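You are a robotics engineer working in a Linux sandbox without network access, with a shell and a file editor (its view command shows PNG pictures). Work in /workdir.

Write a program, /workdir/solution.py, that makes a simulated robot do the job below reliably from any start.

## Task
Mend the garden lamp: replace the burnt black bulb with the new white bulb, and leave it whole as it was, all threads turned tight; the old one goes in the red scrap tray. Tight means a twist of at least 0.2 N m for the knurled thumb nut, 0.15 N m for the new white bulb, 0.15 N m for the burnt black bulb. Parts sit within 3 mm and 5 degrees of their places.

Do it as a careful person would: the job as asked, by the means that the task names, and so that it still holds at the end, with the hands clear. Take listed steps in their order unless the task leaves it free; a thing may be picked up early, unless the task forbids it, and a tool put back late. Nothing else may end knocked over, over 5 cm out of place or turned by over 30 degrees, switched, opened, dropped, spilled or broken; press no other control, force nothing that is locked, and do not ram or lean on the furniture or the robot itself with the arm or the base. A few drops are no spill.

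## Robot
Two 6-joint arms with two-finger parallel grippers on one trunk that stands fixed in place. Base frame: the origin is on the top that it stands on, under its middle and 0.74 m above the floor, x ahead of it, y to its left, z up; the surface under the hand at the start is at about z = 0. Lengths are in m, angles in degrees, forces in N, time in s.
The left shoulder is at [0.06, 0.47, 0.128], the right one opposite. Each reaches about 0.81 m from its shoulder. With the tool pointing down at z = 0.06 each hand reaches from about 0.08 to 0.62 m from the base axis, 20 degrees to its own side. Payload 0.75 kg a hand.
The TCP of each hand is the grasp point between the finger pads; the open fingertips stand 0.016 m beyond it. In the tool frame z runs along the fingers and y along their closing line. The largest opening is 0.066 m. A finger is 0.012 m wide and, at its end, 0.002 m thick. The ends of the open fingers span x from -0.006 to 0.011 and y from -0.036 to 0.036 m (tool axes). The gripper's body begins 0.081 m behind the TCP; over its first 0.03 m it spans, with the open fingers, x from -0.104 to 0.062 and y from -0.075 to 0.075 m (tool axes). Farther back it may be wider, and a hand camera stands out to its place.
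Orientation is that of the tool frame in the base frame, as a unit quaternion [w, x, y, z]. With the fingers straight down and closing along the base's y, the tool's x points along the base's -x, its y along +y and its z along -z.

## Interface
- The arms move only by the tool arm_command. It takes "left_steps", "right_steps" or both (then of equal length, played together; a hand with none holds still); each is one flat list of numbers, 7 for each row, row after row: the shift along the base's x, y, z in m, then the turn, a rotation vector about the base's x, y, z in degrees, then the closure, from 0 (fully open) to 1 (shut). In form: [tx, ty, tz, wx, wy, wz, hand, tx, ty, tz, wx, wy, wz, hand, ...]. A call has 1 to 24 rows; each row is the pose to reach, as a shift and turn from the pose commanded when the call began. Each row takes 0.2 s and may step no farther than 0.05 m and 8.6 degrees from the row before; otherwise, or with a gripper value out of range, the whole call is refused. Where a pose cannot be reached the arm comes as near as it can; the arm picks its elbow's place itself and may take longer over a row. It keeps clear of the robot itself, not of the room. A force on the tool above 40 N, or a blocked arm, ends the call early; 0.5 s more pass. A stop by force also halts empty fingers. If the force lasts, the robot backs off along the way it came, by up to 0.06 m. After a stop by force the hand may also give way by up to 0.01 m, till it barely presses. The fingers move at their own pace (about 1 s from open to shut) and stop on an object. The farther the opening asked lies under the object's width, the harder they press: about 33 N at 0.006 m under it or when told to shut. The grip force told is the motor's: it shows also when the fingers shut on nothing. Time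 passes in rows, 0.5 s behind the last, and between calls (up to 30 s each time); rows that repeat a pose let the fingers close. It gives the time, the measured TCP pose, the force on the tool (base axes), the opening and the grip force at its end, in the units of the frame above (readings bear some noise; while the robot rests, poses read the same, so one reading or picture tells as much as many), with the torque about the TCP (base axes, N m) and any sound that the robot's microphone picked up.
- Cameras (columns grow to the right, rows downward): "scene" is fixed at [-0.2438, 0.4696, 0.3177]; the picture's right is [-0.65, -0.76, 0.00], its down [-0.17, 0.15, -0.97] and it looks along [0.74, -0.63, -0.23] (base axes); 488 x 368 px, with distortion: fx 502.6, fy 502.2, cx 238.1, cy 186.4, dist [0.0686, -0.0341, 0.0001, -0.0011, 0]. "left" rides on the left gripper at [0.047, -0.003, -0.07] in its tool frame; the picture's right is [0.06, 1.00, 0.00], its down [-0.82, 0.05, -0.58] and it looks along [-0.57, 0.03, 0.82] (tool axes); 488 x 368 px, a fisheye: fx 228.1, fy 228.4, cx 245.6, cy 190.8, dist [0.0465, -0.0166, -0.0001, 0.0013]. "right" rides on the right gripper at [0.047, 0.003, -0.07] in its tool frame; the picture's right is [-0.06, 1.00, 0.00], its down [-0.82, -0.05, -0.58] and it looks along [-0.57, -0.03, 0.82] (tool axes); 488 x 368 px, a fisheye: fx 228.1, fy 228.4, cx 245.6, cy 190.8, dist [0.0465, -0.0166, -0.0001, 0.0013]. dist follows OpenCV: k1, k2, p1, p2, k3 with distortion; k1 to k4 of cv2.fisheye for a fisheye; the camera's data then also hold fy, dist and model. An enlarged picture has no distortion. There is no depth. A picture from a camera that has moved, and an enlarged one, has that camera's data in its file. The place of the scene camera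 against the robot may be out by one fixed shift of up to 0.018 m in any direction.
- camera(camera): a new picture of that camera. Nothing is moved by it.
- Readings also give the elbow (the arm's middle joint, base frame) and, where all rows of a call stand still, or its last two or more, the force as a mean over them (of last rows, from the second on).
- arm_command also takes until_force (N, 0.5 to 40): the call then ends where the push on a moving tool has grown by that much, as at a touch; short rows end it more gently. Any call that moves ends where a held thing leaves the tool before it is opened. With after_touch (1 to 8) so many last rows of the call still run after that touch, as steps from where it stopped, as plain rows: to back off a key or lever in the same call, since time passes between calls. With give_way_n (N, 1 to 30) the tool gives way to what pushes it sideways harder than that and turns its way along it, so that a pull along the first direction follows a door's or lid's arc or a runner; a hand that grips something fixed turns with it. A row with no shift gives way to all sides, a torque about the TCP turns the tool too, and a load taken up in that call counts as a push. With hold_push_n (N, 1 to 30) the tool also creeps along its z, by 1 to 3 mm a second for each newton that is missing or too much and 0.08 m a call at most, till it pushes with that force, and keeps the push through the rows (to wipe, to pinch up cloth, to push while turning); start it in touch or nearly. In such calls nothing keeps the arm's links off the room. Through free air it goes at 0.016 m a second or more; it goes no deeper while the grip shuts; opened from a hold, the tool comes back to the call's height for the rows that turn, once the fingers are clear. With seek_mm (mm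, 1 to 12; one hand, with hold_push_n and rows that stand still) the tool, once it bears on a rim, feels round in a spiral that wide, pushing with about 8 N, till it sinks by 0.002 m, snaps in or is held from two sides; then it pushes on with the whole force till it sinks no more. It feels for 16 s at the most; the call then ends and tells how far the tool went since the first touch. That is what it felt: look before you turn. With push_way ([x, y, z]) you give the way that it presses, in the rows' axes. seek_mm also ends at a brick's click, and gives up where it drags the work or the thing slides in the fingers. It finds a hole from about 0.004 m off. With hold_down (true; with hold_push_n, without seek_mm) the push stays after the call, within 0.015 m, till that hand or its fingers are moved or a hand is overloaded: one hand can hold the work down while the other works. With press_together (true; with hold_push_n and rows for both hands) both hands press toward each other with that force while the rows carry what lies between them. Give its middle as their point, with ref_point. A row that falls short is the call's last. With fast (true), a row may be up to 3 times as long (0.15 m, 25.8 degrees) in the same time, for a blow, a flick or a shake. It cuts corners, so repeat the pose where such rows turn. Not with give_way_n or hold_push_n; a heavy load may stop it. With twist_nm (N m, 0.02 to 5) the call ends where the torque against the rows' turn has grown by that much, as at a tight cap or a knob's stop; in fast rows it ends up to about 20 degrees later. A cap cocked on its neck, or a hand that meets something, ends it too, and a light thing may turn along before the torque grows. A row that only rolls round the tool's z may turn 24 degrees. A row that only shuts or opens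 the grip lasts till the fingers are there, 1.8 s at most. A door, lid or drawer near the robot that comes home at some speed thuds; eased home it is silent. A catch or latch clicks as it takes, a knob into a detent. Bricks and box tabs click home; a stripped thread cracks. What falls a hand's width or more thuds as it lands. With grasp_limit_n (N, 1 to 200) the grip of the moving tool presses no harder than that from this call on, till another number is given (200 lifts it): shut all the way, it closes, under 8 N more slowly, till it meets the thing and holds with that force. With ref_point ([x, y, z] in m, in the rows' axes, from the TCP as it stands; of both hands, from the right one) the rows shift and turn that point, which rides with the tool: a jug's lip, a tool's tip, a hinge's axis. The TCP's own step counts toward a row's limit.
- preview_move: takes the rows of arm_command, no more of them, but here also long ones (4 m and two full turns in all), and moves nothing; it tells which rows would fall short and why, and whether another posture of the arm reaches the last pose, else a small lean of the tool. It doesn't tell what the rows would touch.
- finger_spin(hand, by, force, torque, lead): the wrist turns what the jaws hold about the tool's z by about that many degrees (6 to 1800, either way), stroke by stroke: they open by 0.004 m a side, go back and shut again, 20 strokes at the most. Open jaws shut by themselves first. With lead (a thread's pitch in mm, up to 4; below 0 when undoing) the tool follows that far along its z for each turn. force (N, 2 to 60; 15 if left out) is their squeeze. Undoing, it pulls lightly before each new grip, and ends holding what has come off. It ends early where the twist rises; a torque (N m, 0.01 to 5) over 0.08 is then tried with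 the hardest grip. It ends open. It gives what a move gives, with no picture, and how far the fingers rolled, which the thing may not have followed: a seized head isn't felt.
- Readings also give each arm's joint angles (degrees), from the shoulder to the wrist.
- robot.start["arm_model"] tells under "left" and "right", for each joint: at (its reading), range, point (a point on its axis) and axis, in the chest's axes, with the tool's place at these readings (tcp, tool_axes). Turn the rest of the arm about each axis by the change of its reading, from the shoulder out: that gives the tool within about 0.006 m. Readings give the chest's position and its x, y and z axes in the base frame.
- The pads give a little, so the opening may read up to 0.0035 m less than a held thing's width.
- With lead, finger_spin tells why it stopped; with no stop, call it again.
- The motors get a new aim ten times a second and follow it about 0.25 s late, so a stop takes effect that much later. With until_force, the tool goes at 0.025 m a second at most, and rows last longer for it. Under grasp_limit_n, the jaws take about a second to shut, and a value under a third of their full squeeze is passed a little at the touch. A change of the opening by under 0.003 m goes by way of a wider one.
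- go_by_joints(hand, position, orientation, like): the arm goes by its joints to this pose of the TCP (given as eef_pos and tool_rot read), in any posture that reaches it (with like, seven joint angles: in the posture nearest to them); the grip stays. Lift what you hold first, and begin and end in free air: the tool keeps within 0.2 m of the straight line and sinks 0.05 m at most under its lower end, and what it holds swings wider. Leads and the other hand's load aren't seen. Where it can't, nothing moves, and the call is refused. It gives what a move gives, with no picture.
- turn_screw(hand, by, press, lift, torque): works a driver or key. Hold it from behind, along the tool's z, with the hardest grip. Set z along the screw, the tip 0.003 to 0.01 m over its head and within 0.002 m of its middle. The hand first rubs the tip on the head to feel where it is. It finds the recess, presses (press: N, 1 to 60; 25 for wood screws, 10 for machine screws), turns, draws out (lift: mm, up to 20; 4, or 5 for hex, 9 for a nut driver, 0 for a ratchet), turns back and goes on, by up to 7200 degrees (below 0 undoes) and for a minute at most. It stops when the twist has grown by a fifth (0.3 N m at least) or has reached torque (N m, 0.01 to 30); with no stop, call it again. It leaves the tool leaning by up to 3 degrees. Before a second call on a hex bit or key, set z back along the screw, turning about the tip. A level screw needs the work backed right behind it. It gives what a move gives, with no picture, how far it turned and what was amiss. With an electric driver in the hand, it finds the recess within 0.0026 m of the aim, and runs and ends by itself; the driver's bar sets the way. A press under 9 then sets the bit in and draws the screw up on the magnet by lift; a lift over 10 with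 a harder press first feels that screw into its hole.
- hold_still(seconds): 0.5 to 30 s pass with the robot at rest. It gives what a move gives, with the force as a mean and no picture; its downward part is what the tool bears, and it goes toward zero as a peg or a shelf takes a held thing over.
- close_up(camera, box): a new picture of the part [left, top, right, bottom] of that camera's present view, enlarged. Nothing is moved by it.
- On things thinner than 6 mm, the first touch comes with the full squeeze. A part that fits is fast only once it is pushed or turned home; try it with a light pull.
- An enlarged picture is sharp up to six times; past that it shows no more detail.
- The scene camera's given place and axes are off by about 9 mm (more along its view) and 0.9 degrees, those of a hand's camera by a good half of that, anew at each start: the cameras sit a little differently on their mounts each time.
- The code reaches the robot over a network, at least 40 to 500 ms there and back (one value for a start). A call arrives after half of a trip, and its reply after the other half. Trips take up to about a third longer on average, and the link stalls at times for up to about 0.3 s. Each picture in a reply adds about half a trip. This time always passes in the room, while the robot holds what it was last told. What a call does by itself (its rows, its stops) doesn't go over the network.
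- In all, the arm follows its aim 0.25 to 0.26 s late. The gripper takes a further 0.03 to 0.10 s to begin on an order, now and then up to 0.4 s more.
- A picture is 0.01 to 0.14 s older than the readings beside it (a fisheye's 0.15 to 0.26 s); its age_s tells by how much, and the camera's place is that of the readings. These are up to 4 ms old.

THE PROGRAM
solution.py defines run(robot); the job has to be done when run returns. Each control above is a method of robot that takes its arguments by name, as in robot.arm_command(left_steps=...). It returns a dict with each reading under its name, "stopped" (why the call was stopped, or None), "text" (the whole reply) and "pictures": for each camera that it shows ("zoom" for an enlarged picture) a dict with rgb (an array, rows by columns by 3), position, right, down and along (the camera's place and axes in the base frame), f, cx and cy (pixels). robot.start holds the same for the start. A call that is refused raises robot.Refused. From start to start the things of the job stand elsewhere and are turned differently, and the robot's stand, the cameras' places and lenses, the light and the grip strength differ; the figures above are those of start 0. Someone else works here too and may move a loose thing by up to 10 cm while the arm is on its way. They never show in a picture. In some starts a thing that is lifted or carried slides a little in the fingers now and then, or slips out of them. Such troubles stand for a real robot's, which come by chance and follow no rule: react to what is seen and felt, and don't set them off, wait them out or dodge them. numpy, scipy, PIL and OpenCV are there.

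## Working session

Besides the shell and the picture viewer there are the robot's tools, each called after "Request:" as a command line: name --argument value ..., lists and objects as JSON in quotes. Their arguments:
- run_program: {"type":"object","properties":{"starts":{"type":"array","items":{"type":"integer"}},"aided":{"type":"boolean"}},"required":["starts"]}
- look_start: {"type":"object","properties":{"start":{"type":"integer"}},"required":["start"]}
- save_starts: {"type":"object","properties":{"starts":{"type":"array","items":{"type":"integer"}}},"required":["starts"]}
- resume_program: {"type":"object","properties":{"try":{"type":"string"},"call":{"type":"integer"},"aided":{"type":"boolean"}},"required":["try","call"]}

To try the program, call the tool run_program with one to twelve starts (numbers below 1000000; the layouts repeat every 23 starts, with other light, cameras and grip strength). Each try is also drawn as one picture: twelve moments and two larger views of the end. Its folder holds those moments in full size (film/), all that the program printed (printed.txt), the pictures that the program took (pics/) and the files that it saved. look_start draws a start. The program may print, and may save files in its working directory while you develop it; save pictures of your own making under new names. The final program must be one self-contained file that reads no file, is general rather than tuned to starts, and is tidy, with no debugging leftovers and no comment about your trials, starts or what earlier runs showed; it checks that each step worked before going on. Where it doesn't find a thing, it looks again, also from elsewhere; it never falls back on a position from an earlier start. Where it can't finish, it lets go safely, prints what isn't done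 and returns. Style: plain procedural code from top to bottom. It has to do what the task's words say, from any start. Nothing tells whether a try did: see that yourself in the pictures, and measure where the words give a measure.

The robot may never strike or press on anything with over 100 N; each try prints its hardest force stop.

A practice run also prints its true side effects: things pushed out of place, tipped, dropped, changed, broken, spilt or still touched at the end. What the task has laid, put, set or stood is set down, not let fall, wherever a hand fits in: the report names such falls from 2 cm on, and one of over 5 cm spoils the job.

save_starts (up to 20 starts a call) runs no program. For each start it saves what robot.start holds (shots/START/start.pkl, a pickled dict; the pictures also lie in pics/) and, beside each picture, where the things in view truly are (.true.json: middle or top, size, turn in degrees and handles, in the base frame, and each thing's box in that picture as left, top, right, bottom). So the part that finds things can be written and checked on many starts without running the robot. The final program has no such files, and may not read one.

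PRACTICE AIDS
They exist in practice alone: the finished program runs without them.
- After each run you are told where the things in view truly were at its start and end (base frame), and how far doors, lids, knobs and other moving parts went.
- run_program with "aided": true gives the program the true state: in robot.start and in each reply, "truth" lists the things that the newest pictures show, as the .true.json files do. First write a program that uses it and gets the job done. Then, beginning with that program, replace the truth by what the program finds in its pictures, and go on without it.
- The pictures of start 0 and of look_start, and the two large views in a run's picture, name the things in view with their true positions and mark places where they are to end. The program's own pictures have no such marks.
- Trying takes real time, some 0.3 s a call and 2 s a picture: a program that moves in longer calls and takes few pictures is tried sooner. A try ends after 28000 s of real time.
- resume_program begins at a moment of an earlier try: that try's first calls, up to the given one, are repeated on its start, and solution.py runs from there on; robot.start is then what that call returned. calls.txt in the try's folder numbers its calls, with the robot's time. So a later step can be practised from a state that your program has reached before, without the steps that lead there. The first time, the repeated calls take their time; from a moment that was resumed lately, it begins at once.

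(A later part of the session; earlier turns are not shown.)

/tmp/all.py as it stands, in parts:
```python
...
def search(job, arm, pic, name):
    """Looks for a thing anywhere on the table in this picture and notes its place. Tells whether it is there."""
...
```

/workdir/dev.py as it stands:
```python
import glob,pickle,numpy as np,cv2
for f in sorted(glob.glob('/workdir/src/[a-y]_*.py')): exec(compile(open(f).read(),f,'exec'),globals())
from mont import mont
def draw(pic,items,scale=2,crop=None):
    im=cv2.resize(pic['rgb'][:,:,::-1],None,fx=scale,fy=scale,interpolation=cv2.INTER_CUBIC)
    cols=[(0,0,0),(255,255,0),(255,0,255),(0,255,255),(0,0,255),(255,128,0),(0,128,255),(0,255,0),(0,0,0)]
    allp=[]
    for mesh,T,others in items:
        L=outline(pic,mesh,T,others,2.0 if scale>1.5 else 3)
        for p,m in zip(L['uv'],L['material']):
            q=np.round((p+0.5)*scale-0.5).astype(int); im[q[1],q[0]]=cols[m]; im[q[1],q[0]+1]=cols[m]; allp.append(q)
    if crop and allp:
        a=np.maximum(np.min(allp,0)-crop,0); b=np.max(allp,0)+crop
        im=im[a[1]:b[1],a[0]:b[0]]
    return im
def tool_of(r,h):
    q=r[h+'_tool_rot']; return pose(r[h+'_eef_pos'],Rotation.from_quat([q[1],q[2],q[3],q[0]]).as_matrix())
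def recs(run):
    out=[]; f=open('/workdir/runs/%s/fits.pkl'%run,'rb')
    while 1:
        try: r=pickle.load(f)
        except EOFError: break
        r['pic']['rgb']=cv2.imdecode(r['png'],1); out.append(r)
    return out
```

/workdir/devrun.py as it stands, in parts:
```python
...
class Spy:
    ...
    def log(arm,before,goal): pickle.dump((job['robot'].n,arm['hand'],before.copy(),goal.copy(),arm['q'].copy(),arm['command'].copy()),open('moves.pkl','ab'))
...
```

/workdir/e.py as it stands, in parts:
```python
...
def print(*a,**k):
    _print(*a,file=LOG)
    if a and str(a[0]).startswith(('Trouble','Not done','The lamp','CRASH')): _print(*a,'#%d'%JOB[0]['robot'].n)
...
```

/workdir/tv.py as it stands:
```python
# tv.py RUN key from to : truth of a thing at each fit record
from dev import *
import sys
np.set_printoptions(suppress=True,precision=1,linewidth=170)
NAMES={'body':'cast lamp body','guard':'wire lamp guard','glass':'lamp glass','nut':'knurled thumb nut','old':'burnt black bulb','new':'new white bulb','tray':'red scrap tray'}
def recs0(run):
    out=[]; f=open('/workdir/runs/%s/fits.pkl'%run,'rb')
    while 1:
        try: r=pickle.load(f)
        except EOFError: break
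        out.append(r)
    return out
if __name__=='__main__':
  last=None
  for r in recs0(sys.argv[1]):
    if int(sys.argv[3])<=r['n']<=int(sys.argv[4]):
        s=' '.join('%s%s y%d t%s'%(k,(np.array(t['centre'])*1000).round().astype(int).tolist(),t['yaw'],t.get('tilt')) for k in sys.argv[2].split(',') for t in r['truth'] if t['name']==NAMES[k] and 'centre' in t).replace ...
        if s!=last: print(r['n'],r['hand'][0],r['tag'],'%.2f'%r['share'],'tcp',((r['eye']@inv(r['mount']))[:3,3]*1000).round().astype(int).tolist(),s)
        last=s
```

Request:
run_program --starts '[14,8,11,1,2,3,4,5,16,20,21,22]' --aided true

```text
start 14: the program ran to its end; ended at 1511 s after 883 calls; force stops 0; side effects: none; picture: runs/031_start14/film.png
truly, at the start (base frame, m): cast lamp body middle [0.277, -0.077, 0.024], turned -63.0 degrees; lamp glass middle [0.271, -0.081, 0.064], turned -63.0 degrees; wire lamp guard middle [0.271, -0.081, 0.078], turned -63.0 degrees; new white bulb middle [0.41, -0.027, 0.038], turned -105.0 degrees; knurled thumb nut middle [0.241, -0.022, 0.04], turned -63.0 degrees; knurled thumb nut middle [0.302, -0.14, 0.04], turned -63.0 degrees; burnt black bulb middle [0.271, -0.081, 0.059], turned -63.0 degrees; red scrap tray top [0.32, -0.32, 0.004], turned -90.0 degrees; bulb block middle [0.33, 0.195, 0.014], turned -90.0 degrees; red scrap tray middle [0.32, -0.32, 0.015], turned -90.0 degrees; leaflet middle [0.592, 0.002, 0.133], turned -96.0 degrees; blue cartridge fuse middle [0.38, 0.372, 0.03], turned -90.0 degrees
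truly, at the end (base frame, m): cast lamp body middle [0.273, -0.081, 0.024], turned -131.0 degrees; lamp glass middle [0.267, -0.077, 0.064], turned -134.0 degrees; wire lamp guard middle [0.268, -0.076, 0.078], turned -132.0 degrees; new white bulb middle [0.267, -0.077, 0.059], turned 18.0 degrees; knurled thumb nut middle [0.311, -0.028, 0.04], turned 22.0 degrees; knurled thumb nut middle [0.224, -0.127, 0.041], turned 31.0 degrees; burnt black bulb middle [0.331, -0.312, 0.023], turned 56.0 degrees; red scrap tray top [0.32, -0.32, 0.004], turned -90.0 degrees; red scrap tray middle [0.32, -0.32, 0.015], turned -90.0 degrees; bulb block middle [0.33, 0.195, 0.014], turned -90.0 degrees; grey wash tub middle [0.195, -0.805, 0.023], turned -90.0 degrees
The lamp is mended. #883
steps 15 calls 883 sim 1511.2 real 2283

start 8: the program ran to its end; ended at 889 s after 481 calls; force stops 0; side effects: none; picture: runs/031_start8/film.png
truly, at the start (base frame, m): cast lamp body middle [0.331, -0.1, 0.024], turned -121.0 degrees; lamp glass middle [0.325, -0.097, 0.064], turned -121.0 degrees; wire lamp guard middle [0.325, -0.097, 0.078], turned -121.0 degrees; new white bulb middle [0.41, 0.097, 0.038], turned -38.0 degrees; knurled thumb nut middle [0.36, -0.041, 0.04], turned -121.0 degrees; knurled thumb nut middle [0.291, -0.154, 0.04], turned -121.0 degrees; burnt black bulb middle [0.325, -0.097, 0.059], turned -121.0 degrees; red scrap tray top [0.32, -0.37, 0.004], turned -90.0 degrees; red scrap tray middle [0.32, -0.37, 0.015], turned -90.0 degrees; bulb block middle [0.33, 0.145, 0.014], turned -90.0 degrees; leaflet middle [0.605, -0.034, 0.133], turned -89.0 degrees; blue cartridge fuse middle [0.38, 0.322, 0.03], turned -90.0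 degrees; green cartridge fuse middle [0.38, 0.363, 0.03], turned -90.0 degrees; porcelain screw cap middle [0.293, 0.393, 0.019], turned -90.0 degrees
truly, at the end (base frame, m): cast lamp body middle [0.331, -0.1, 0.024], turned -121.0 degrees; lamp glass middle [0.108, -0.138, 0.043], turned -124.0 degrees; wire lamp guard middle [0.169, -0.018, 0.049], turned -43.0 degrees; new white bulb middle [0.239, 0.08, 0.019], turned -58.0 degrees; knurled thumb nut middle [0.418, -0.176, 0.008], turned 177.0 degrees; knurled thumb nut middle [0.21, -0.189, 0.008], turned 59.0 degrees; burnt black bulb middle [0.318, -0.376, 0.023], turned 150.0 degrees; red scrap tray top [0.32, -0.37, 0.004], turned -90.0 degrees; red scrap tray middle [0.32, -0.37, 0.015], turned -90.0 degrees; fuse rack middle [0.38, 0.404, 0.015], turned -90.0 degrees; bulb block middle [0.33, 0.145, 0.014], turned -90.0 degrees
Trouble while trying to put the new bulb in: a pose is out of the reach of the left arm #463
Trouble while trying to put the new bulb in: the new bulb cannot be brought to the lamp #464
Trouble while trying to put the new bulb in: the new bulb cannot be brought to the lamp #465
Trouble while trying to put the new bulb in: the new bulb cannot be brought to the lamp #466
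Trouble while trying to put the new bulb in: the new bulb cannot be brought to the lamp #466
Not done: put the new bulb in; tighten the new bulb; put the glass on; put the guard on; put the nut a on; put the nut b on; tighten the nut b; tighten the nut a; take the hands away #481
steps 7 calls 481 sim 888.9 real 1144

start 11: the program ran to its end; ended at 1307 s after 832 calls; force stops 0; side effects: none; picture: runs/031_start11/film.png
truly, at the start (base frame, m): cast lamp body middle [0.351, -0.029, 0.024], turned -56.0 degrees; lamp glass middle [0.346, -0.034, 0.064], turned -56.0 degrees; wire lamp guard middle [0.346, -0.034, 0.078], turned -56.0 degrees; new white bulb middle [0.248, 0.129, 0.038], turned -29.0 degrees; knurled thumb nut middle [0.309, 0.021, 0.04], turned -56.0 degrees; knurled thumb nut middle [0.383, -0.088, 0.04], turned -56.0 degrees; burnt black bulb middle [0.346, -0.034, 0.059], turned -56.0 degrees; red scrap tray top [0.32, -0.32, 0.004], turned -90.0 degrees; bulb block middle [0.33, 0.195, 0.014], turned -90.0 degrees; leaflet middle [0.597, 0.013, 0.133], turned -90.0 degrees; red scrap tray middle [0.32, -0.32, 0.015], turned -90.0 degrees; blue cartridge fuse middle [0.38, 0.372, 0.03], turned -90.0 degrees; green cartridge fuse middle [0.38, 0.413, 0.03], turned -90.0 degrees; porcelain screw cap middle [0.293, 0.443, 0.019], turned -90.0 degrees; grey cartridge fuse middle [0.38, 0.454, 0.03], turned -90.0 degrees; fuse rack middle [0.38, 0.454, 0.015], turned -90.0 degrees
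truly, at the end (base frame, m): cast lamp body middle [0.338, -0.038, 0.024], turned -128.0 degrees; lamp glass middle [0.332, -0.035, 0.064], turned -128.0 degrees; wire lamp guard middle [0.333, -0.034, 0.078], turned -128.0 degrees; new white bulb middle [0.332, -0.035, 0.059], turned 79.0 degrees; knurled thumb nut middle [0.373, 0.017, 0.04], turned 135.0 degrees; knurled thumb nut middle [0.292, -0.087, 0.041], turned -140.0 degrees; burnt black bulb middle [0.305, -0.327, 0.023], turned -178.0 degrees; red scrap tray top [0.32, -0.32, 0.004], turned -90.0 degrees; porcelain screw cap middle [0.293, 0.443, 0.019], turned -90.0 degrees; porcelain screw cap middle [0.225, 0.477, 0.019], turned -90.0 degrees; porcelain screw cap middle [0.293, 0.511, 0.019], turned -90.0 degrees; grey cartridge fuse middle [0.38, 0.454, 0.03], turned -90.0 degrees; green cartridge fuse middle [0.38, 0.413, 0.03], turned -90.0 degrees; yellow cartridge fuse middle [0.38, 0.495, 0.03], turned -90.0 degrees; blue cartridge fuse middle [0.38, 0.372, 0.03], turned -90.0 degrees; porcelain screw cap middle [0.225, 0.545, 0.019], turned -90.0 degrees
The lamp is mended. #832
steps 15 calls 832 sim 1306.6 real 2011

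start 1: the program ran to its end; ended at 1574 s after 866 calls; force stops 0; side effects: none; picture: runs/031_start1/film.png
truly, at the start (base frame, m): cast lamp body middle [0.238, -0.014, 0.024], turned -114.0 degrees; lamp glass middle [0.232, -0.012, 0.064], turned -114.0 degrees; wire lamp guard middle [0.232, -0.012, 0.078], turned -114.0 degrees; new white bulb middle [0.405, -0.007, 0.038], turned -73.0 degrees; knurled thumb nut middle [0.259, 0.048, 0.04], turned -114.0 degrees; knurled thumb nut middle [0.205, -0.072, 0.04], turned -114.0 degrees; burnt black bulb middle [0.232, -0.012, 0.059], turned -114.0 degrees; red scrap tray top [0.32, -0.32, 0.004], turned -90.0 degrees; bulb block middle [0.33, 0.195, 0.014], turned -90.0 degrees; leaflet middle [0.579, 0.054, 0.133], turned -83.0 degrees; red scrap tray middle [0.32, -0.32, 0.015], turned -90.0 degrees; blue cartridge fuse middle [0.38, 0.372, 0.03], turned -90.0 degrees; green cartridge fuse middle [0.38, 0.413, 0.03], turned -90.0 degrees; porcelain screw cap middle [0.293, 0.443, 0.019], turned -90.0 degrees; grey cartridge fuse middle [0.38, 0.454, 0.03], turned -90.0 degrees; fuse rack middle [0.38, 0.454, 0.015], turned -90.0 degrees
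truly, at the end (base frame, m): cast lamp body middle [0.237, -0.024, 0.024], turned -85.0 degrees; lamp glass middle [0.231, -0.026, 0.064], turned -84.0 degrees; wire lamp guard middle [0.231, -0.026, 0.078], turned -85.0 degrees; new white bulb middle [0.23, -0.026, 0.059], turned 109.0 degrees; knurled thumb nut middle [0.224, 0.04, 0.041], turned 47.0 degrees; knurled thumb nut middle [0.237, -0.091, 0.04], turned 145.0 degrees; burnt black bulb middle [0.308, -0.326, 0.023], turned -9.0 degrees; red scrap tray top [0.32, -0.32, 0.004], turned -90.0 degrees; red scrap tray middle [0.32, -0.32, 0.015], turned -90.0 degrees; bulb block middle [0.33, 0.195, 0.014], turned -90.0 degrees; grey wash tub middle [0.195, -0.805, 0.023], turned -90.0 degrees
Trouble while trying to put the new bulb in: the new bulb has fallen #394
The lamp is mended. #866
steps 15 calls 866 sim 1573.8 real 2199

start 2: the program ran to its end; ended at 1576 s after 855 calls; force stops 0; side effects: none; picture: runs/031_start2/film.png
truly, at the start (base frame, m): cast lamp body middle [0.234, -0.081, 0.024], turned -84.0 degrees; lamp glass middle [0.228, -0.082, 0.064], turned -84.0 degrees; wire lamp guard middle [0.228, -0.082, 0.078], turned -84.0 degrees; new white bulb middle [0.362, -0.05, 0.038], turned -39.0 degrees; knurled thumb nut middle [0.221, -0.017, 0.04], turned -84.0 degrees; knurled thumb nut middle [0.234, -0.148, 0.04], turned -84.0 degrees; burnt black bulb middle [0.228, -0.082, 0.059], turned -84.0 degrees; red scrap tray top [0.32, -0.32, 0.004], turned -90.0 degrees; red scrap tray middle [0.32, -0.32, 0.015], turned -90.0 degrees; bulb block middle [0.33, 0.195, 0.014], turned -90.0 degrees; leaflet middle [0.552, -0.102, 0.133], turned -83.0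 degrees; blue cartridge fuse middle [0.38, 0.372, 0.03], turned -90.0 degrees
truly, at the end (base frame, m): cast lamp body middle [0.235, -0.085, 0.024], turned -88.0 degrees; lamp glass middle [0.228, -0.086, 0.064], turned -92.0 degrees; wire lamp guard middle [0.228, -0.085, 0.078], turned -88.0 degrees; new white bulb middle [0.229, -0.086, 0.059], turned 150.0 degrees; knurled thumb nut middle [0.226, -0.02, 0.04], turned -89.0 degrees; knurled thumb nut middle [0.231, -0.152, 0.041], turned 138.0 degrees; burnt black bulb middle [0.32, -0.305, 0.023], turned 119.0 degrees; red scrap tray top [0.32, -0.32, 0.004], turned -90.0 degrees; red scrap tray middle [0.32, -0.32, 0.015], turned -90.0 degrees; bulb block middle [0.33, 0.195, 0.014], turned -90.0 degrees; grey wash tub middle [0.195, -0.805, 0.023], turned -90.0 degrees
Trouble while trying to put the nut a on: the nut a does not go on to its seat #592
The lamp is mended. #855
steps 15 calls 855 sim 1576.0 real 2185

start 3: the program ran to its end; ended at 1354 s after 738 calls; force stops 0; side effects: none; picture: runs/031_start3/film.png
truly, at the start (base frame, m): cast lamp body middle [0.264, -0.105, 0.024], turned -162.0 degrees; lamp glass middle [0.261, -0.099, 0.064], turned -162.0 degrees; wire lamp guard middle [0.261, -0.099, 0.078], turned -162.0 degrees; new white bulb middle [0.251, 0.077, 0.038], turned 99.0 degrees; knurled thumb nut middle [0.324, -0.078, 0.04], turned -162.0 degrees; knurled thumb nut middle [0.198, -0.12, 0.04], turned -162.0 degrees; burnt black bulb middle [0.261, -0.099, 0.059], turned -162.0 degrees; red scrap tray top [0.32, -0.37, 0.004], turned -90.0 degrees; red scrap tray middle [0.32, -0.37, 0.015], turned -90.0 degrees; bulb block middle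 [0.33, 0.145, 0.014], turned -90.0 degrees; leaflet middle [0.53, -0.2, 0.133], turned -86.0 degrees; blue cartridge fuse middle [0.38, 0.322, 0.03], turned -90.0 degrees; green cartridge fuse middle [0.38, 0.363, 0.03], turned -90.0 degrees; porcelain screw cap middle [0.293, 0.393, 0.019], turned -90.0 degrees; grey cartridge fuse middle [0.38, 0.404, 0.03], turned -90.0 degrees
truly, at the end (base frame, m): cast lamp body middle [0.246, -0.118, 0.024], turned 129.0 degrees; lamp glass middle [0.249, -0.114, 0.064], turned 125.0 degrees; wire lamp guard middle [0.249, -0.113, 0.078], turned 129.0 degrees; new white bulb middle [0.25, -0.113, 0.059], turned -171.0 degrees; knurled thumb nut middle [0.291, -0.165, 0.041], turned -62.0 degrees; knurled thumb nut middle [0.209, -0.062, 0.04], turned 71.0 degrees; burnt black bulb middle [0.311, -0.395, 0.023], turned -116.0 degrees; red scrap tray top [0.32, -0.37, 0.004], turned -90.0 degrees; porcelain screw cap middle [0.293, 0.461, 0.019], turned -90.0 degrees; porcelain screw cap middle [0.225, 0.427, 0.019], turned -90.0 degrees; porcelain screw cap middle [0.293, 0.393, 0.019], turned -90.0 degrees; porcelain screw cap middle [0.225, 0.495, 0.019], turned -90.0 degrees; yellow cartridge fuse middle [0.38, 0.445, 0.03], turned -90.0 degrees; grey cartridge fuse middle [0.38, 0.404, 0.03], turned -90.0 degrees; red cartridge fuse middle [0.38, 0.486, 0.03], turned -90.0 degrees; red scrap tray middle [0.32, -0.37, 0.015], turned -90.0 degrees
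Trouble while trying to put the old bulb in the tray: the tray has been moved #304
The lamp is mended. #738
steps 15 calls 738 sim 1354.2 real 1959

start 4: the program ran to its end; ended at 1613 s after 864 calls; force stops 0; side effects: none; picture: runs/031_start4/film.png
truly, at the start (base frame, m): cast lamp body middle [0.314, -0.093, 0.024], turned -70.0 degrees; lamp glass middle [0.308, -0.096, 0.064], turned -70.0 degrees; wire lamp guard middle [0.308, -0.096, 0.078], turned -70.0 degrees; new white bulb middle [0.487, 0.094, 0.038], turned 47.0 degrees; knurled thumb nut middle [0.286, -0.034, 0.04], turned -70.0 degrees; knurled thumb nut middle [0.331, -0.158, 0.04], turned -70.0 degrees; burnt black bulb middle [0.308, -0.096, 0.059], turned -70.0 degrees; red scrap tray top [0.32, -0.32, 0.004], turned -90.0 degrees; bulb block middle [0.33, 0.195, 0.014], turned -90.0 degrees; red scrap tray middle [0.32, -0.32, 0.015], turned -90.0 degrees; leaflet middle [0.59, -0.169, 0.133], turned -93.0 degrees; blue cartridge fuse middle [0.38, 0.372, 0.03], turned -90.0 degrees; green cartridge fuse middle [0.38, 0.413, 0.03], turned -90.0 degrees
truly, at the end (base frame, m): cast lamp body middle [0.313, -0.098, 0.024], turned -74.0 degrees; lamp glass middle [0.307, -0.101, 0.064], turned -77.0 degrees; wire lamp guard middle [0.306, -0.1, 0.078], turned -75.0 degrees; new white bulb middle [0.307, -0.1, 0.059], turned -158.0 degrees; knurled thumb nut middle [0.289, -0.037, 0.04], turned 130.0 degrees; knurled thumb nut middle [0.325, -0.164, 0.041], turned 21.0 degrees; burnt black bulb middle [0.324, -0.316, 0.023], turned 49.0 degrees; red scrap tray top [0.32, -0.32, 0.004], turned -90.0 degrees; red scrap tray middle [0.32, -0.32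, 0.015], turned -90.0 degrees; bulb block middle [0.33, 0.195, 0.014], turned -90.0 degrees; grey wash tub middle [0.195, -0.805, 0.023], turned -90.0 degrees; leaflet middle [0.59, -0.169, 0.133], turned -93.0 degrees
The lamp is mended. #864
steps 15 calls 864 sim 1612.4 real 2215

start 5: the program ran to its end; ended at 1564 s after 892 calls; force stops 0; side effects: none; picture: runs/031_start5/film.png
truly, at the start (base frame, m): cast lamp body middle [0.314, -0.004, 0.024], turned -82.0 degrees; lamp glass middle [0.307, -0.005, 0.064], turned -82.0 degrees; wire lamp guard middle [0.307, -0.005, 0.078], turned -82.0 degrees; new white bulb middle [0.258, 0.205, 0.038], turned 78.0 degrees; knurled thumb nut middle [0.298, 0.06, 0.04], turned -82.0 degrees; knurled thumb nut middle [0.317, -0.071, 0.04], turned -82.0 degrees; burnt black bulb middle [0.307, -0.005, 0.059], turned -82.0 degrees; red scrap tray top [0.32, -0.32, 0.004], turned -90.0 degrees; red scrap tray middle [0.32, -0.32, 0.015], turned -90.0 degrees; bulb block middle [0.313, 0.22, 0.014], turned -111.0 degrees; blue cartridge fuse middle [0.38, 0.372, 0.03], turned -90.0 degrees; leaflet middle [0.622, -0.083, 0.133], turned -87.0 degrees; green cartridge fuse middle [0.38, 0.413, 0.03], turned -90.0 degrees; porcelain screw cap middle [0.293, 0.443, 0.019], turned -90.0 degrees; grey cartridge fuse middle [0.38, 0.454, 0.03], turned -90.0 degrees; fuse rack middle [0.38, 0.454, 0.015], turned -90.0 degrees
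truly, at the end (base frame, m): cast lamp body middle [0.318, 0.001, 0.024], turned -153.0 degrees; lamp glass middle [0.313, 0.006, 0.064], turned -153.0 degrees; wire lamp guard middle [0.314, 0.007, 0.078], turned -153.0 degrees; new white bulb middle [0.314, 0.007, 0.059], turned 163.0 degrees; knurled thumb nut middle [0.372, 0.037, 0.04], turned 108.0 degrees; knurled thumb nut middle [0.255, -0.024, 0.041], turned -78.0 degrees; burnt black bulb middle [0.35, -0.313, 0.023], turned 33.0 degrees; red scrap tray top [0.32, -0.32, 0.004], turned -90.0 degrees; porcelain screw cap middle [0.293, 0.443, 0.019], turned -90.0 degrees; porcelain screw cap middle [0.225, 0.477, 0.019], turned -90.0 degrees; porcelain screw cap middle [0.293, 0.511, 0.019], turned -90.0 degrees; grey cartridge fuse middle [0.38, 0.454, 0.03], turned -90.0 degrees; green cartridge fuse middle [0.38, 0.413, 0.03], turned -90.0 degrees; porcelain screw cap middle [0.225, 0.545, 0.019], turned -90.0 degrees; yellow cartridge fuse middle [0.38, 0.495, 0.03], turned -90.0 degrees; blue cartridge fuse middle [0.38, 0.372, 0.03], turned -90.0 degrees
The lamp is mended. #892
steps 15 calls 892 sim 1563.6 real 2203

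start 16: the program ran to its end; ended at 1384 s after 736 calls; force stops 0; side effects: none; picture: runs/031_start16/film.png
truly, at the start (base frame, m): cast lamp body middle [0.363, -0.094, 0.024], turned -163.0 degrees; lamp glass middle [0.36, -0.088, 0.064], turned -163.0 degrees; wire lamp guard middle [0.36, -0.088, 0.078], turned -163.0 degrees; new white bulb middle [0.175, 0.069, 0.038], turned 19.0 degrees; knurled thumb nut middle [0.423, -0.069, 0.04], turned -163.0 degrees; knurled thumb nut middle [0.297, -0.107, 0.04], turned -163.0 degrees; burnt black bulb middle [0.36, -0.088, 0.059], turned -163.0 degrees; red scrap tray top [0.32, -0.32, 0.004], turned -90.0 degrees; red scrap tray middle [0.32, -0.32, 0.015], turned -90.0 degrees; bulb block middle [0.33, 0.195, 0.014], turned -90.0 degrees; leaflet middle [0.583, 0.054, 0.133], turned -88.0 degrees; blue cartridge fuse middle [0.38, 0.372, 0.03], turned -90.0 degrees; green cartridge fuse middle [0.38, 0.413, 0.03], turned -90.0 degrees
truly, at the end (base frame, m): cast lamp body middle [0.352, -0.095, 0.024], turned 127.0 degrees; lamp glass middle [0.356, -0.091, 0.064], turned 128.0 degrees; wire lamp guard middle [0.356, -0.09, 0.078], turned 127.0 degrees; new white bulb middle [0.357, -0.09, 0.059], turned 104.0 degrees; knurled thumb nut middle [0.396, -0.143, 0.041], turned -72.0 degrees; knurled thumb nut middle [0.317, -0.038, 0.04], turned 3.0 degrees; burnt black bulb middle [0.298, -0.333, 0.023], turned 107.0 degrees; red scrap tray top [0.32, -0.32, 0.004], turned -90.0 degrees; porcelain screw cap middle [0.293, 0.443, 0.019], turned -90.0 degrees; porcelain screw cap middle [0.225, 0.477, 0.019], turned -90.0 degrees; porcelain screw cap middle [0.293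, 0.511, 0.019], turned -90.0 degrees; grey cartridge fuse middle [0.38, 0.454, 0.03], turned -90.0 degrees; green cartridge fuse middle [0.38, 0.413, 0.03], turned -90.0 degrees; yellow cartridge fuse middle [0.38, 0.495, 0.03], turned -90.0 degrees; blue cartridge fuse middle [0.38, 0.372, 0.03], turned -90.0 degrees; porcelain screw cap middle [0.225, 0.545, 0.019], turned -90.0 degrees
The lamp is mended. #736
steps 15 calls 736 sim 1383.8 real 2077

start 20: the program ran to its end; ended at 1294 s after 775 calls; force stops 0; side effects: none; picture: runs/031_start20/film.png
truly, at the start (base frame, m): cast lamp body middle [0.235, -0.036, 0.024], turned -61.0 degrees; lamp glass middle [0.23, -0.04, 0.064], turned -61.0 degrees; wire lamp guard middle [0.23, -0.04, 0.078], turned -61.0 degrees; new white bulb middle [0.432, 0.029, 0.038], turned 111.0 degrees; knurled thumb nut middle [0.198, 0.018, 0.04], turned -61.0 degrees; knurled thumb nut middle [0.263, -0.097, 0.04], turned -61.0 degrees; burnt black bulb middle [0.23, -0.04, 0.059], turned -61.0 degrees; red scrap tray top [0.32, -0.32, 0.004], turned -90.0 degrees; red scrap tray middle [0.32, -0.32, 0.015], turned -90.0 degrees; bulb block middle [0.33, 0.195, 0.014], turned -90.0 degrees; leaflet middle [0.602, -0.191, 0.133], turned -90.0 degrees; blue cartridge fuse middle [0.38, 0.372, 0.03], turned -90.0 degrees
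truly, at the end (base frame, m): cast lamp body middle [0.24, -0.038, 0.024], turned -108.0 degrees; lamp glass middle [0.233, -0.036, 0.064], turned -107.0 degrees; wire lamp guard middle [0.233, -0.036, 0.078], turned -108.0 degrees; new white bulb middle [0.234, -0.037, 0.059], turned -164.0 degrees; knurled thumb nut middle [0.254, 0.026, 0.04], turned 84.0 degrees; knurled thumb nut middle [0.213, -0.1, 0.041], turned 157.0 degrees; burnt black bulb middle [0.328, -0.313, 0.023], turned 166.0 degrees; red scrap tray top [0.32, -0.32, 0.004], turned -90.0 degrees; red scrap tray middle [0.32, -0.32, 0.015], turned -90.0 degrees; bulb block middle [0.33, 0.195, 0.014], turned -90.0 degrees; leaflet middle [0.602, -0.191, 0.133], turned -90.0 degrees; grey wash tub middle [0.195, -0.805, 0.023], turned -90.0 degrees
The lamp is mended. #775
steps 15 calls 775 sim 1294.3 real 1935

start 21: the program ran to its end; ended at 1327 s after 907 calls; force stops 0; side effects: none; picture: runs/031_start21/film.png
truly, at the start (base frame, m): cast lamp body middle [0.315, -0.073, 0.024], turned -108.0 degrees; lamp glass middle [0.309, -0.072, 0.064], turned -108.0 degrees; wire lamp guard middle [0.309, -0.072, 0.078], turned -108.0 degrees; new white bulb middle [0.451, 0.082, 0.038], turned 12.0 degrees; knurled thumb nut middle [0.33, -0.01, 0.04], turned -108.0 degrees; knurled thumb nut middle [0.288, -0.135, 0.04], turned -108.0 degrees; burnt black bulb middle [0.309, -0.072, 0.059], turned -108.0 degrees; red scrap tray top [0.32, -0.32, 0.004], turned -90.0 degrees; bulb block middle [0.33, 0.195, 0.014], turned -90.0 degrees; red scrap tray middle [0.32, -0.32, 0.015], turned -90.0 degrees; leaflet middle [0.616, -0.177, 0.133], turned -89.0 degrees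; blue cartridge fuse middle [0.38, 0.372, 0.03], turned -90.0 degrees; green cartridge fuse middle [0.38, 0.413, 0.03], turned -90.0 degrees
truly, at the end (base frame, m): cast lamp body middle [0.311, -0.074, 0.024], turned -109.0 degrees; lamp glass middle [0.305, -0.073, 0.064], turned -109.0 degrees; wire lamp guard middle [0.305, -0.074, 0.078], turned -109.0 degrees; new white bulb middle [0.305, -0.073, 0.059], turned 98.0 degrees; knurled thumb nut middle [0.327, -0.01, 0.041], turned -21.0 degrees; knurled thumb nut middle [0.283, -0.135, 0.04], turned 173.0 degrees; burnt black bulb middle [0.314, -0.345, 0.023], turned -106.0 degrees; red scrap tray top [0.32, -0.32, 0.004], turned -90.0 degrees; porcelain screw cap middle [0.293, 0.443, 0.019], turned -90.0 degrees; porcelain screw cap middle [0.225, 0.477, 0.019], turned -90.0 degrees; porcelain screw cap middle [0.293, 0.511, 0.019], turned -90.0 degrees; grey cartridge fuse middle [0.38, 0.454, 0.03], turned -90.0 degrees; green cartridge fuse middle [0.38, 0.413, 0.03], turned -90.0 degrees; yellow cartridge fuse middle [0.38, 0.495, 0.03], turned -90.0 degrees; blue cartridge fuse middle [0.38, 0.372, 0.03], turned -90.0 degrees; porcelain screw cap middle [0.225, 0.545, 0.019], turned -90.0 degrees
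Trouble while trying to put the old bulb in the tray: the tray has been moved #320
Trouble while trying to put the nut b on: the nut b does not go on to its seat #725
The lamp is mended. #907
steps 15 calls 907 sim 1327.3 real 2082

start 22: the program ran to its end; ended at 1552 s after 1064 calls; force stops 0; side effects: none; picture: runs/031_start22/film.png
truly, at the start (base frame, m): cast lamp body middle [0.314, -0.02, 0.024], turned -3.0 degrees; lamp glass middle [0.314, -0.027, 0.064], turned -3.0 degrees; wire lamp guard middle [0.314, -0.027, 0.078], turned -3.0 degrees; new white bulb middle [0.496, 0.167, 0.038], turned -54.0 degrees; knurled thumb nut middle [0.248, -0.023, 0.04], turned -3.0 degrees; knurled thumb nut middle [0.38, -0.03, 0.04], turned -3.0 degrees; burnt black bulb middle [0.314, -0.027, 0.059], turned -3.0 degrees; red scrap tray top [0.32, -0.32, 0.004], turned -90.0 degrees; red scrap tray middle [0.32, -0.32, 0.015], turned -90.0 degrees; bulb block middle [0.33, 0.195, 0.014], turned -90.0 degrees; leaflet middle [0.599, -0.103, 0.133], turned -92.0 degrees; blue cartridge fuse middle [0.38, 0.372, 0.03], turned -90.0 degrees; green cartridge fuse middle [0.38, 0.413, 0.03], turned -90.0 degrees; porcelain screw cap middle [0.293, 0.443, 0.019], turned -90.0 degrees; grey cartridge fuse middle [0.38, 0.454, 0.03], turned -90.0 degrees; fuse rack middle [0.38, 0.454, 0.015], turned -90.0 degrees
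truly, at the end (base frame, m): cast lamp body middle [0.321, -0.019, 0.024], turned -52.0 degrees; lamp glass middle [0.317, -0.024, 0.064], turned -53.0 degrees; wire lamp guard middle [0.316, -0.023, 0.078], turned -52.0 degrees; new white bulb middle [0.317, -0.023, 0.059], turned -100.0 degrees; knurled thumb nut middle [0.276, 0.029, 0.04], turned -90.0 degrees; knurled thumb nut middle [0.357, -0.075, 0.041], turned 165.0 degrees; burnt black bulb middle [0.284, -0.326, 0.023], turned -26.0 degrees; red scrap tray top [0.32, -0.32, 0.004], turned -90.0 degrees; porcelain screw cap middle [0.293, 0.443, 0.019], turned -90.0 degrees; porcelain screw cap middle [0.225, 0.477, 0.019], turned -90.0 degrees; porcelain screw cap middle [0.293, 0.511, 0.019], turned -90.0 degrees; grey cartridge fuse middle [0.38, 0.454, 0.03], turned -90.0 degrees; green cartridge fuse middle [0.38, 0.413, 0.03], turned -90.0 degrees; blue cartridge fuse middle [0.38, 0.372, 0.03], turned -90.0 degrees; fuse rack middle [0.38, 0.454, 0.015], turned -90.0 degrees; red scrap tray middle [0.32, -0.32, 0.015], turned -90.0 degrees
Trouble while trying to put the guard on: the guard does not go on to its seat #636
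The lamp is mended. #1064
steps 15 calls 1064 sim 1551.8 real 2422
```

```bash
cd /workdir && cat > t22.py <<'E'
# lamp yaw/shift per step + tighten lines
import sys,re
for run in sys.argv[1:]:
    out=''; last=None; T=''
    for l in open('/workdir/runs/%s/log.txt'%run):
        w=l.split()
        if w and w[0]=='tighten': T+=w[3]
        if 'held thing left' in l: T+='L'
        if l.startswith('Trouble'): T+='!'
        if l.startswith('DONE'):
            m=re.search(r'body:lamp\[(.*?),(.*?),.*?\] y(-?\d+)',l); v=[float(g) for g in m.groups()]
            if last: 
                d=((v[0]-last[0])**2+(v[1]-last[1])**2)**.5; a=(v[2]-last[2]+180)%360-180
                if T or d>2.5 or abs(a)>1.5: out+=' |%s %s %.0fmm %.0f°'%(l.split('body:')[0][5:].replace('the ','').replace('tighten','T').replace('put ','').replace('take ','').strip(),T,d,a)
            last=v; T=''
    print(run[4:],out)
E
python3 t22.py $(ls runs | grep ^031)
```

```text
start1  |glass off  3mm 1° |old bulb in tray  11mm 36° |new bulb in ! 5mm -2° |T new bulb 0012 1mm -5° |T nut b 00000001000000011012 2mm -1° |T nut a 0000010101010101101010101012 1mm 0°
start11  |old bulb in tray  3mm 2° |new bulb in  4mm -6° |T new bulb 01012 11mm -70° |nut b on  1mm -2° |T nut b 0000000001010112 3mm 1° |T nut a 000100101012 3mm 1°
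start14  |T new bulb 001012 4mm -69° |T nut b 0000000010001001010012 1mm -1° |T nut a 000100101010101010101010100101011012 2mm 0°
start16  |new bulb in  3mm -2° |T new bulb 01012 3mm -63° |T nut b 000000012 2mm 0° |T nut a 000101010101012 2mm 0°
start2  |T new bulb 0012 0mm 0° |nut a on ! 1mm 0° |T nut b 00000000011010101010000012 2mm -2° |T nut a 0101012 1mm -1°
start20  |new bulb in  3mm 0° |T new bulb 00012 5mm -47° |T nut b 000000010101001012 1mm 0° |T nut a 000012 0mm 0°
start21  |old bulb in tray ! 2mm 1° |new bulb in  3mm -4° |T new bulb 0012 1mm 0° |glass on  1mm 2° |nut b on ! 3mm -3° |T nut b 000000101010101012 1mm 1° |T nut a 000010012 6mm -4°
start22  |new bulb in  1mm -3° |T new bulb 001012 7mm -41° |guard on ! 2mm 0° |nut a on  1mm -3° |nut b on  5mm 0° |T nut b 000000010101010110101010101010101010101010101010101010100101010110101012 2mm -1° |T nut a 001012 3mm 0°
start3  |nut a off  3mm 0° |old bulb in tray ! 2mm -1° |new bulb in  8mm -7° |T new bulb 001012 7mm -60° |T nut b 0000001012 2mm 1° |T nut a 0001012 2mm -1°
start4  |new bulb in  2mm -3° |T new bulb 0012 0mm 0° |T nut b 00000001000101001011012 1mm -2° |T nut a 00010101010101011012 2mm 0°
start5  |new bulb in  5mm -9° |T new bulb 01012 5mm -59° |T nut b 0000000001010100010101010101001010100100112 6mm -1° |T nut a 000001012 2mm -1°
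start8  |hands away !!!!! 2mm -1°
```

```bash
cd /workdir && for s in 22 1 14 5; do echo -n "$s: "; awk '/DONE put the nut b on/,0' runs/031_start$s/log.txt | grep -oE "stopped in row [0-9]+|tighten nut . 0" | sed -E 's/stopped in row //; s/tighten nut . 0/-/' | tr '\n' ' '; echo; done; for s in 11 14 16 5 3 20 22 2 21 4; do echo "== $s";  awk '/DONE put the new bulb in/,/DONE tighten the new/' runs/031_start$s/log.txt | grep -E "stopped in row|tighten new|keep" | sed -E 's/.*stopped in row ([0-9]+).*/R\1/; s/.*tighten new bulb ([0-9]).*/T\1/; s/.*keep new bulb \[ *([^]]*)\].*/(\1)/' | tr -s ' ' | tr '\n' ' '; echo; done
```

```text
22: - - - - - - - 11 11 - 4 4 - 4 4 - 4 4 - 4 4 4 4 - 4 4 - 4 4 - 4 4 - 4 4 - 4 4 - 4 4 - 4 4 - 4 4 - 4 4 - 4 4 - 3 3 - 4 4 - 4 4 - 4 4 - 4 4 - 4 4 - 4 4 - 4 4 - 4 4 - - 3 3 - 4 4 - 4 4 - 4 4 4 4 - 4 4 - 4 4 - 4 4 4 4 - - 19 19 - 4 4 4 4 
1: - - - - - - - 4 4 - - - - - - - 3 3 4 4 - 3 3 4 4 - - - - - 4 4 - 4 4 - 3 3 - 4 4 - 4 4 - 4 4 4 4 - 4 4 - 4 4 - 4 4 - 4 4 - 3 3 4 4 
14: - - - - - - - - 18 18 - - - 9 9 - - 3 3 - 9 9 - - 4 4 4 4 - - - 18 18 - - 4 4 - 3 3 - 4 4 - 4 4 - 11 11 - 4 4 - 4 4 - 4 4 - 4 4 - 4 4 - - 4 4 - 4 4 - 3 3 4 4 - 3 3 4 4 
5: - - - - - - - - - 4 4 - 3 3 - 4 4 - - - 3 3 - 4 4 - 3 3 - 4 4 - 4 4 - 8 8 - - 3 3 - 4 4 - 4 4 - - 3 3 - - 4 4 4 4 4 4 - - - - - 3 3 - 3 3 4 4 
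== 11
(1.1 -0.8 -2.1) T0 (1.3 0.1 -1.6) R18 T1 (0.1 -1. -2. ) T0 (8.4 -6.9 -2.1) (-1. 1.2 -0.4) R4 T1 (0.4 0.6 -0. ) R4 T2 (1. 0.7 -0.3) 
== 14
(0.3 -1.5 1.9) T0 (-0.8 -0.2 1.1) T0 (-0.5 -0.7 0.6) R10 T1 (-1.1 0.3 0.6) T0 (1.8 -1.7 0.4) R4 T1 (0.2 -0.9 0.4) R4 T2 (0.3 -1. 0.7) 
== 16
(-0.3 -0.9 2.3) T0 (0.4 1.8 1.9) R15 T1 (-1.3 1.1 0.9) T0 (0.3 -1.1 -0.2) R4 T1 (0.1 -0.4 0.2) R4 T2 (-0.9 -2.3 0.6) 
== 5
(-0.8 -0.6 -0.2) T0 (-1.7 0.5 -1. ) R18 T1 (-0.8 0. -0.3) T0 (1.3 -2.5 -1.1) R4 T1 (0.2 -3.4 -0.7) R4 T2 (0.4 -2.3 -0.1) 
== 3
(-0.2 -0.1 1. ) T0 (0.4 -0.1 0.9) T0 (-1. 0.1 0.5) R13 T1 (-2.6 0.7 0. ) T0 (3.5 -6. -0.9) (-1.3 0.3 -0.3) R4 T1 (0.6 -0.5 -0.6) R4 T2 (0.2 -0.9 -0.7) 
== 20
(-0.7 -0.9 -0.2) T0 (0.1 0.4 -0.2) T0 (0.1 0.5 0.2) T0 (2.9 -3.2 0.4) R3 T1 (1.1 -2.8 0.4) R3 T2 (0.5 -2.8 -0.2) 
== 22
(-0.2 0.3 -3.8) T0 (-0.5 -0.7 -0.7) T0 (-0.5 1.1 0.9) R5 T1 (1.2 -0.7 0.6) T0 (2.6 -3.7 -1.8) R3 T1 (2.9 -3.5 -2.2) R4 T2 (2.4 -4. 0.7) 
== 2
(0.2 -0.8 2.6) T0 (-1.2 0.5 1.1) T0 (-1. 0.2 1.5) R7 T1 (-0.9 -0.4 0.7) R4 T2 (-0.8 -0.5 0.5) 
== 21
(-0.5 -0.2 2.1) T0 (-1.1 0.2 1.2) T0 (-0.8 -0.4 1. ) R5 T1 (-1.3 -1. 0.8) R4 T2 (-0.9 -2. 0.8) 
== 4
(1.3 -0.3 1. ) T0 (1. 1.2 0.9) T0 (-0. 1.3 0.9) R7 T1 (0.1 0.8 1.4) R4 T2 (-0.3 -1. 1.4) 
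```

```bash
cd /workdir && awk '/DONE take the glass off/,/DONE put the old/' runs/031_start1/log.txt | cut -c1-120 | grep -v lower | head -24; python3 tv.py 031_start1 body,old 260 330; for s in 1 3 21 2; do grep -h "black\|sits\|fit.*tray" runs/031_start$s/log.txt | tr -s ' ' | tr '\n' ';'; echo; done
```

```text
DONE take the glass off body:lamp[238.5,-9.0,0.1] y67 guard:table[100.7,168.0,0.2] y37 glass:table[350.6,-120.3,2.0] y48
== saved s05 call 251 t 490.1 real 634
    fit #255 lamp 1.00 204
    fit #255 old bulb 1.00 50
    fit #260 lamp 1.00 227
    fit #260 old bulb 1.00 81
    fit #266 lamp 0.96 182
    fit #266 old bulb 0.92 124
    fit #272 lamp 0.99 179
    fit #272 old bulb 0.90 123
   keep old bulb [-0.2  0.3 -2.9] [-0.1 -0.5] [-1.2 -0.6  0.2] 0.058 #273 t519
   keep old bulb [-0.7 -1.6 -2.1] [ 0.1 -0.2] [-1.2 -0.6  0.2] 0.0488 #277 t526
    fit #279 lamp 1.00 163
    fit #279 old bulb 0.94 102
   unscrew old bulb 0.0085 [-0.9 -0.2 -2. ] 0.0488 #279 t528
   keep old bulb [-0.8 -0.6 -1.8] [-0.1 -0.3] [-1.2 -0.6  0.2] 0.0488 #280 t529
   keep old bulb [-0.3 -1.6  0.2] [0.1 0. ] [-1.2 -0.6  0.2] 0.0492 #283 t537
   keep old bulb [-0.1 -1.  -0. ] [0.2 0.1] [-1.2 -0.6  0.2] 0.0492 #285 t542
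   keep old bulb [ 0.7 -0.5 -0.1] [0.3 0.2] [-1.2 -0.6  0.2] 0.0492 #287 t548
    fit #289 lamp 0.92 178
    fit #289 old bulb 0.93 94
   unscrew old bulb 0.0033 [-0.3  1.2 -1. ] 0.0492 #289 t550
   keep old bulb [-0.1  0.8 -0.4] [ 0.1 -0. ] [-1.2 -0.6  0.2] 0.0492 #290 t551
   keep old bulb [-0.2 -1.5  0.6] [0.1 0.3] [-1.2 -0.6  0.2] 0.0492 #295 t561
260 r lamp 1.00 tcp [238, -7, 114] body[238,-13,24] y-113 t0 old[232,-11,59] y-113 t0
279 r lamp 1.00 tcp [238, -8, 78] body[238,-13,24] y-113 t0 old[232,-11,60] y-24 t0
289 r lamp 0.92 tcp [240, -8, 84] body[238,-13,24] y-113 t0 old[232,-11,65] y89 t0
300 r lamp 0.91 tcp [239, -8, 90] body[238,-13,24] y-113 t0 old[232,-11,68] y172 t0
309 r lamp 0.19 tcp [241, -9, 90] body[240,-12,24] y-77 t0 old[234,-15,68] y-23 t0
328 r follows 0.92 tcp [238, -16, 83] body[238,-17,24] y-77 t0 old[232,-19,68] y-23 t0
 fit #16 search tray 1.00 66; fit #368 tray 1.00 161; fit #384 tray 1.00 200; black 15.0 #384 t698; sits glass [ 1. -0.7 0.1] #531 t919; sits guard [ 0.2 -0.2 0.1] #575 t982;
 fit #16 search tray 0.95 66; fit #304 tray 1.00 142; fit #307 tray 1.00 153; fit #323 tray 1.00 187; black 14.0 #323 t617; sits glass [0.5 0.5 0.4] #497 t874; sits guard [0.2 0.2 0.1] #543 t941;
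 fit #16 search tray 0.99 86; fit #320 tray 1.00 137; fit #323 tray 1.00 147; fit #339 tray 1.00 216; black 16.0 #339 t541; sits glass [ 1. -0.2 0.3] #525 t760; sits guard [ 1.2 -0.3 0.1] #566 t806;
 fit #26 search tray 1.00 66; fit #331 tray 1.00 128; fit #348 tray 1.00 211; black 14.25 #348 t672; sits glass [-1.2 0.6 0.7] #493 t892; sits guard [-0.3 0.6 0.1] #537 t958;
```

```bash
cd /workdir && awk '/DONE put the old bulb/,0' runs/031_start8/log.txt | cut -c1-150 | grep -v "^BACK\|== saved" | head -75; python3 tv.py 031_start8 new 380 481
```

```text
DONE put the old bulb in the tray body:lamp[326.4,-101.7,0.2] y58 guard:table[171.8,-20.2,-0.8] y136 glass:table[109.8,-137.9,-0.4] y55 nut a:table[41
    fit #397 new bulb 0.87 86
      lower [0.8, -0.6, -12.8, -0.2, -0.2, -0.1]
      lower [0.8, -0.5, -5.1, -0.2, -0.2, -0.1]
      lower [-0.5, 0.8, -0.7, -0.1, -0.0, 0.1]
    fit #401 new bulb 0.88 132
      lower [0.0, 1.1, -41.4, -0.1, -0.1, 0.1]
      lower [0.4, -0.4, -25.2, -0.2, -0.2, -0.3]
      lower [-0.7, 0.7, -15.0, -0.3, -0.3, -0.3]
      lower [1.3, -1.4, -8.6, -0.3, -0.3, -0.3]
      lower [0.4, -0.7, -3.2, -0.4, -0.4, -0.3]
      lower [-0.7, 0.6, -0.8, 0.3, 0.1, -0.2]
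      lower [-0.2, 0.1, 0.5, 0.2, -0.0, -0.2]
    fit #408 new bulb 0.82 192
    fit #411 new bulb 0.75 196
    fit #414 lamp 0.99 186
    fit #414 new bulb 0.96 185
   put_on new bulb True [-1.1 -1.6 38.3] [-0.   0.2 -0.4] #414 t797
      lower [1.5, 1.1, -17.8, -0.0, -0.2, 0.4]
      lower [1.0, 1.2, -13.5, -0.0, -0.1, 0.3]
      lower [-1.0, -2.1, -5.9, -0.8, -0.6, -0.0]
      lower [-1.4, 0.5, -5.1, -0.3, -0.4, -0.1]
      lower [1.7, 1.3, -0.3, -0.5, -0.5, 0.3]
      lower [1.4, 0.8, -0.4, -0.5, -0.5, 0.3]
      lower [-0.9, -0.7, -0.6, -0.6, -0.5, 0.1]
      lower [0.3, -0.1, -1.0, -0.6, -0.4, 0.3]
      lower [-0.4, 0.3, 2.6, -0.3, -0.2, 0.2]
    fit #423 lamp 0.98 186
    fit #423 new bulb 0.91 188
   put_on new bulb True [ 0.6 -0.6 18.4] [ 0.3  0.3 -0.4] #423 t809
      lower [-0.3, 0.7, -20.4, -0.4, -0.2, 0.4]
      lower [-0.1, 0.7, -19.6, -0.2, -0.1, 0.3]
      lower [-0.3, 0.8, -17.1, -0.2, -0.1, 0.3]
    fit #427 lamp 0.90 189
    fit #427 new bulb 0.91 190
   put_on new bulb True [ 1.1 -1.3 15.3] [ 0.1 -0.  -0.4] #427 t814
    fit #432 lamp 0.98 182
    fit #432 new bulb 0.96 186
   put_on new bulb True [-1.   1.5 34.8] [0.5 0.4 0. ] #432 t819
      lower [0.4, -1.7, -14.3, -0.6, -0.2, -0.0]
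      lower [-1.2, 1.0, -12.9, 0.0, -0.0, 0.4]
      lower [-0.6, 0.4, -6.1, -0.4, -0.4, -0.2]
      lower [0.6, -0.5, -0.8, -0.8, -0.3, -0.2]
      lower [0.6, -0.4, -2.3, -0.7, -0.6, -0.3]
      lower [-0.9, 0.9, -3.1, -0.3, -0.3, -0.3]
      lower [-0.4, 0.1, 0.7, -0.2, -0.4, -0.1]
    fit #439 lamp 0.99 187
    fit #439 new bulb 0.94 188
   put_on new bulb True [ 0.4 -0.2 20. ] [0.2 0.4 0.1] #439 t828
      lower [-0.3, 0.3, -22.0, -0.3, -0.4, -0.1]
      lower [-0.0, 0.0, -18.5, -0.2, -0.4, -0.1]
    fit #442 lamp 0.90 182
    fit #442 new bulb 0.91 190
   put_on new bulb True [-0.5  0.3 17.9] [0.4 0.6 0.1] #442 t832
    fit #446 lamp 0.98 186
    fit #446 new bulb 0.96 187
   put_on new bulb True [ 0.7 -1.3 43.2] [-0.5 -0.3 -0.3] #446 t836
      lower [-0.3, 1.4, -22.7, 0.6, 0.2, 0.3]
      lower [0.4, -0.2, -10.8, 0.1, -0.0, 0.1]
      lower [0.4, -0.0, -6.9, -0.1, -0.1, 0.2]
      lower [0.9, -0.5, -4.3, -0.1, -0.3, -0.3]
      lower [0.3, 0.5, -2.1, -0.1, -0.2, -0.3]
      lower [1.4, 0.6, 2.5, -0.1, -0.3, 0.1]
    fit #452 lamp 0.96 187
    fit #452 new bulb 0.92 190
   put_on new bulb True [-0.9 -1.4 18.1] [-0.   0.4 -0.2] #452 t844
      lower [0.5, 0.7, -16.7, 0.2, 0.1, 0.2]
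      lower [-0.6, 0.5, -8.1, 0.3, 0.1, -0.1]
      lower [-1.2, -0.7, -8.9, 0.1, 0.0, -0.3]
      lower [-1.3, -0.4, -6.0, 0.3, 0.1, -0.2]
      lower [-0.0, 0.0, 0.1, 0.0, -0.0, -0.1]
    fit #458 lamp 0.96 187
    fit #458 new bulb 0.93 189
   put_on new bulb True [ 0.4 -0.1 20.5] [-0. -0.  0.] #458 t852
      lower [-0.4, 0.3, -22.5, 0.1, 0.0, -0.0]
380 r tray 1.00 tcp [316, -361, 186] new[410,97,38] y-38 t0
411 l new bulb 0.75 tcp [415, 94, 71] new[410,98,50] y-38 t0
414 l lamp 0.99 tcp [326, -101, 126] new[324,-98,106] y-57 t0
423 l lamp 0.98 tcp [327, -101, 105] new[325,-97,86] y-57 t1
427 l lamp 0.90 tcp [327, -102, 103] new[326,-98,83] y-57 t0
432 l lamp 0.98 tcp [325, -99, 122] new[325,-95,103] y-57 t1
439 l lamp 0.99 tcp [327, -101, 107] new[326,-97,88] y-56 t1
442 l lamp 0.90 tcp [326, -100, 105] new[325,-96,86] y-56 t1
446 l lamp 0.98 tcp [326, -101, 130] new[325,-97,111] y-57 t0
452 l lamp 0.96 tcp [325, -101, 105] new[324,-97,86] y-57 t1
458 l lamp 0.96 tcp [326, -100, 107] new[325,-97,88] y-57 t0
463 l lamp 0.89 tcp [325, -100, 97] new[324,-96,78] y-57 t0
469 l new bulb 0.83 tcp [241, 79, 95] new[236,88,77] y-57 t22
```

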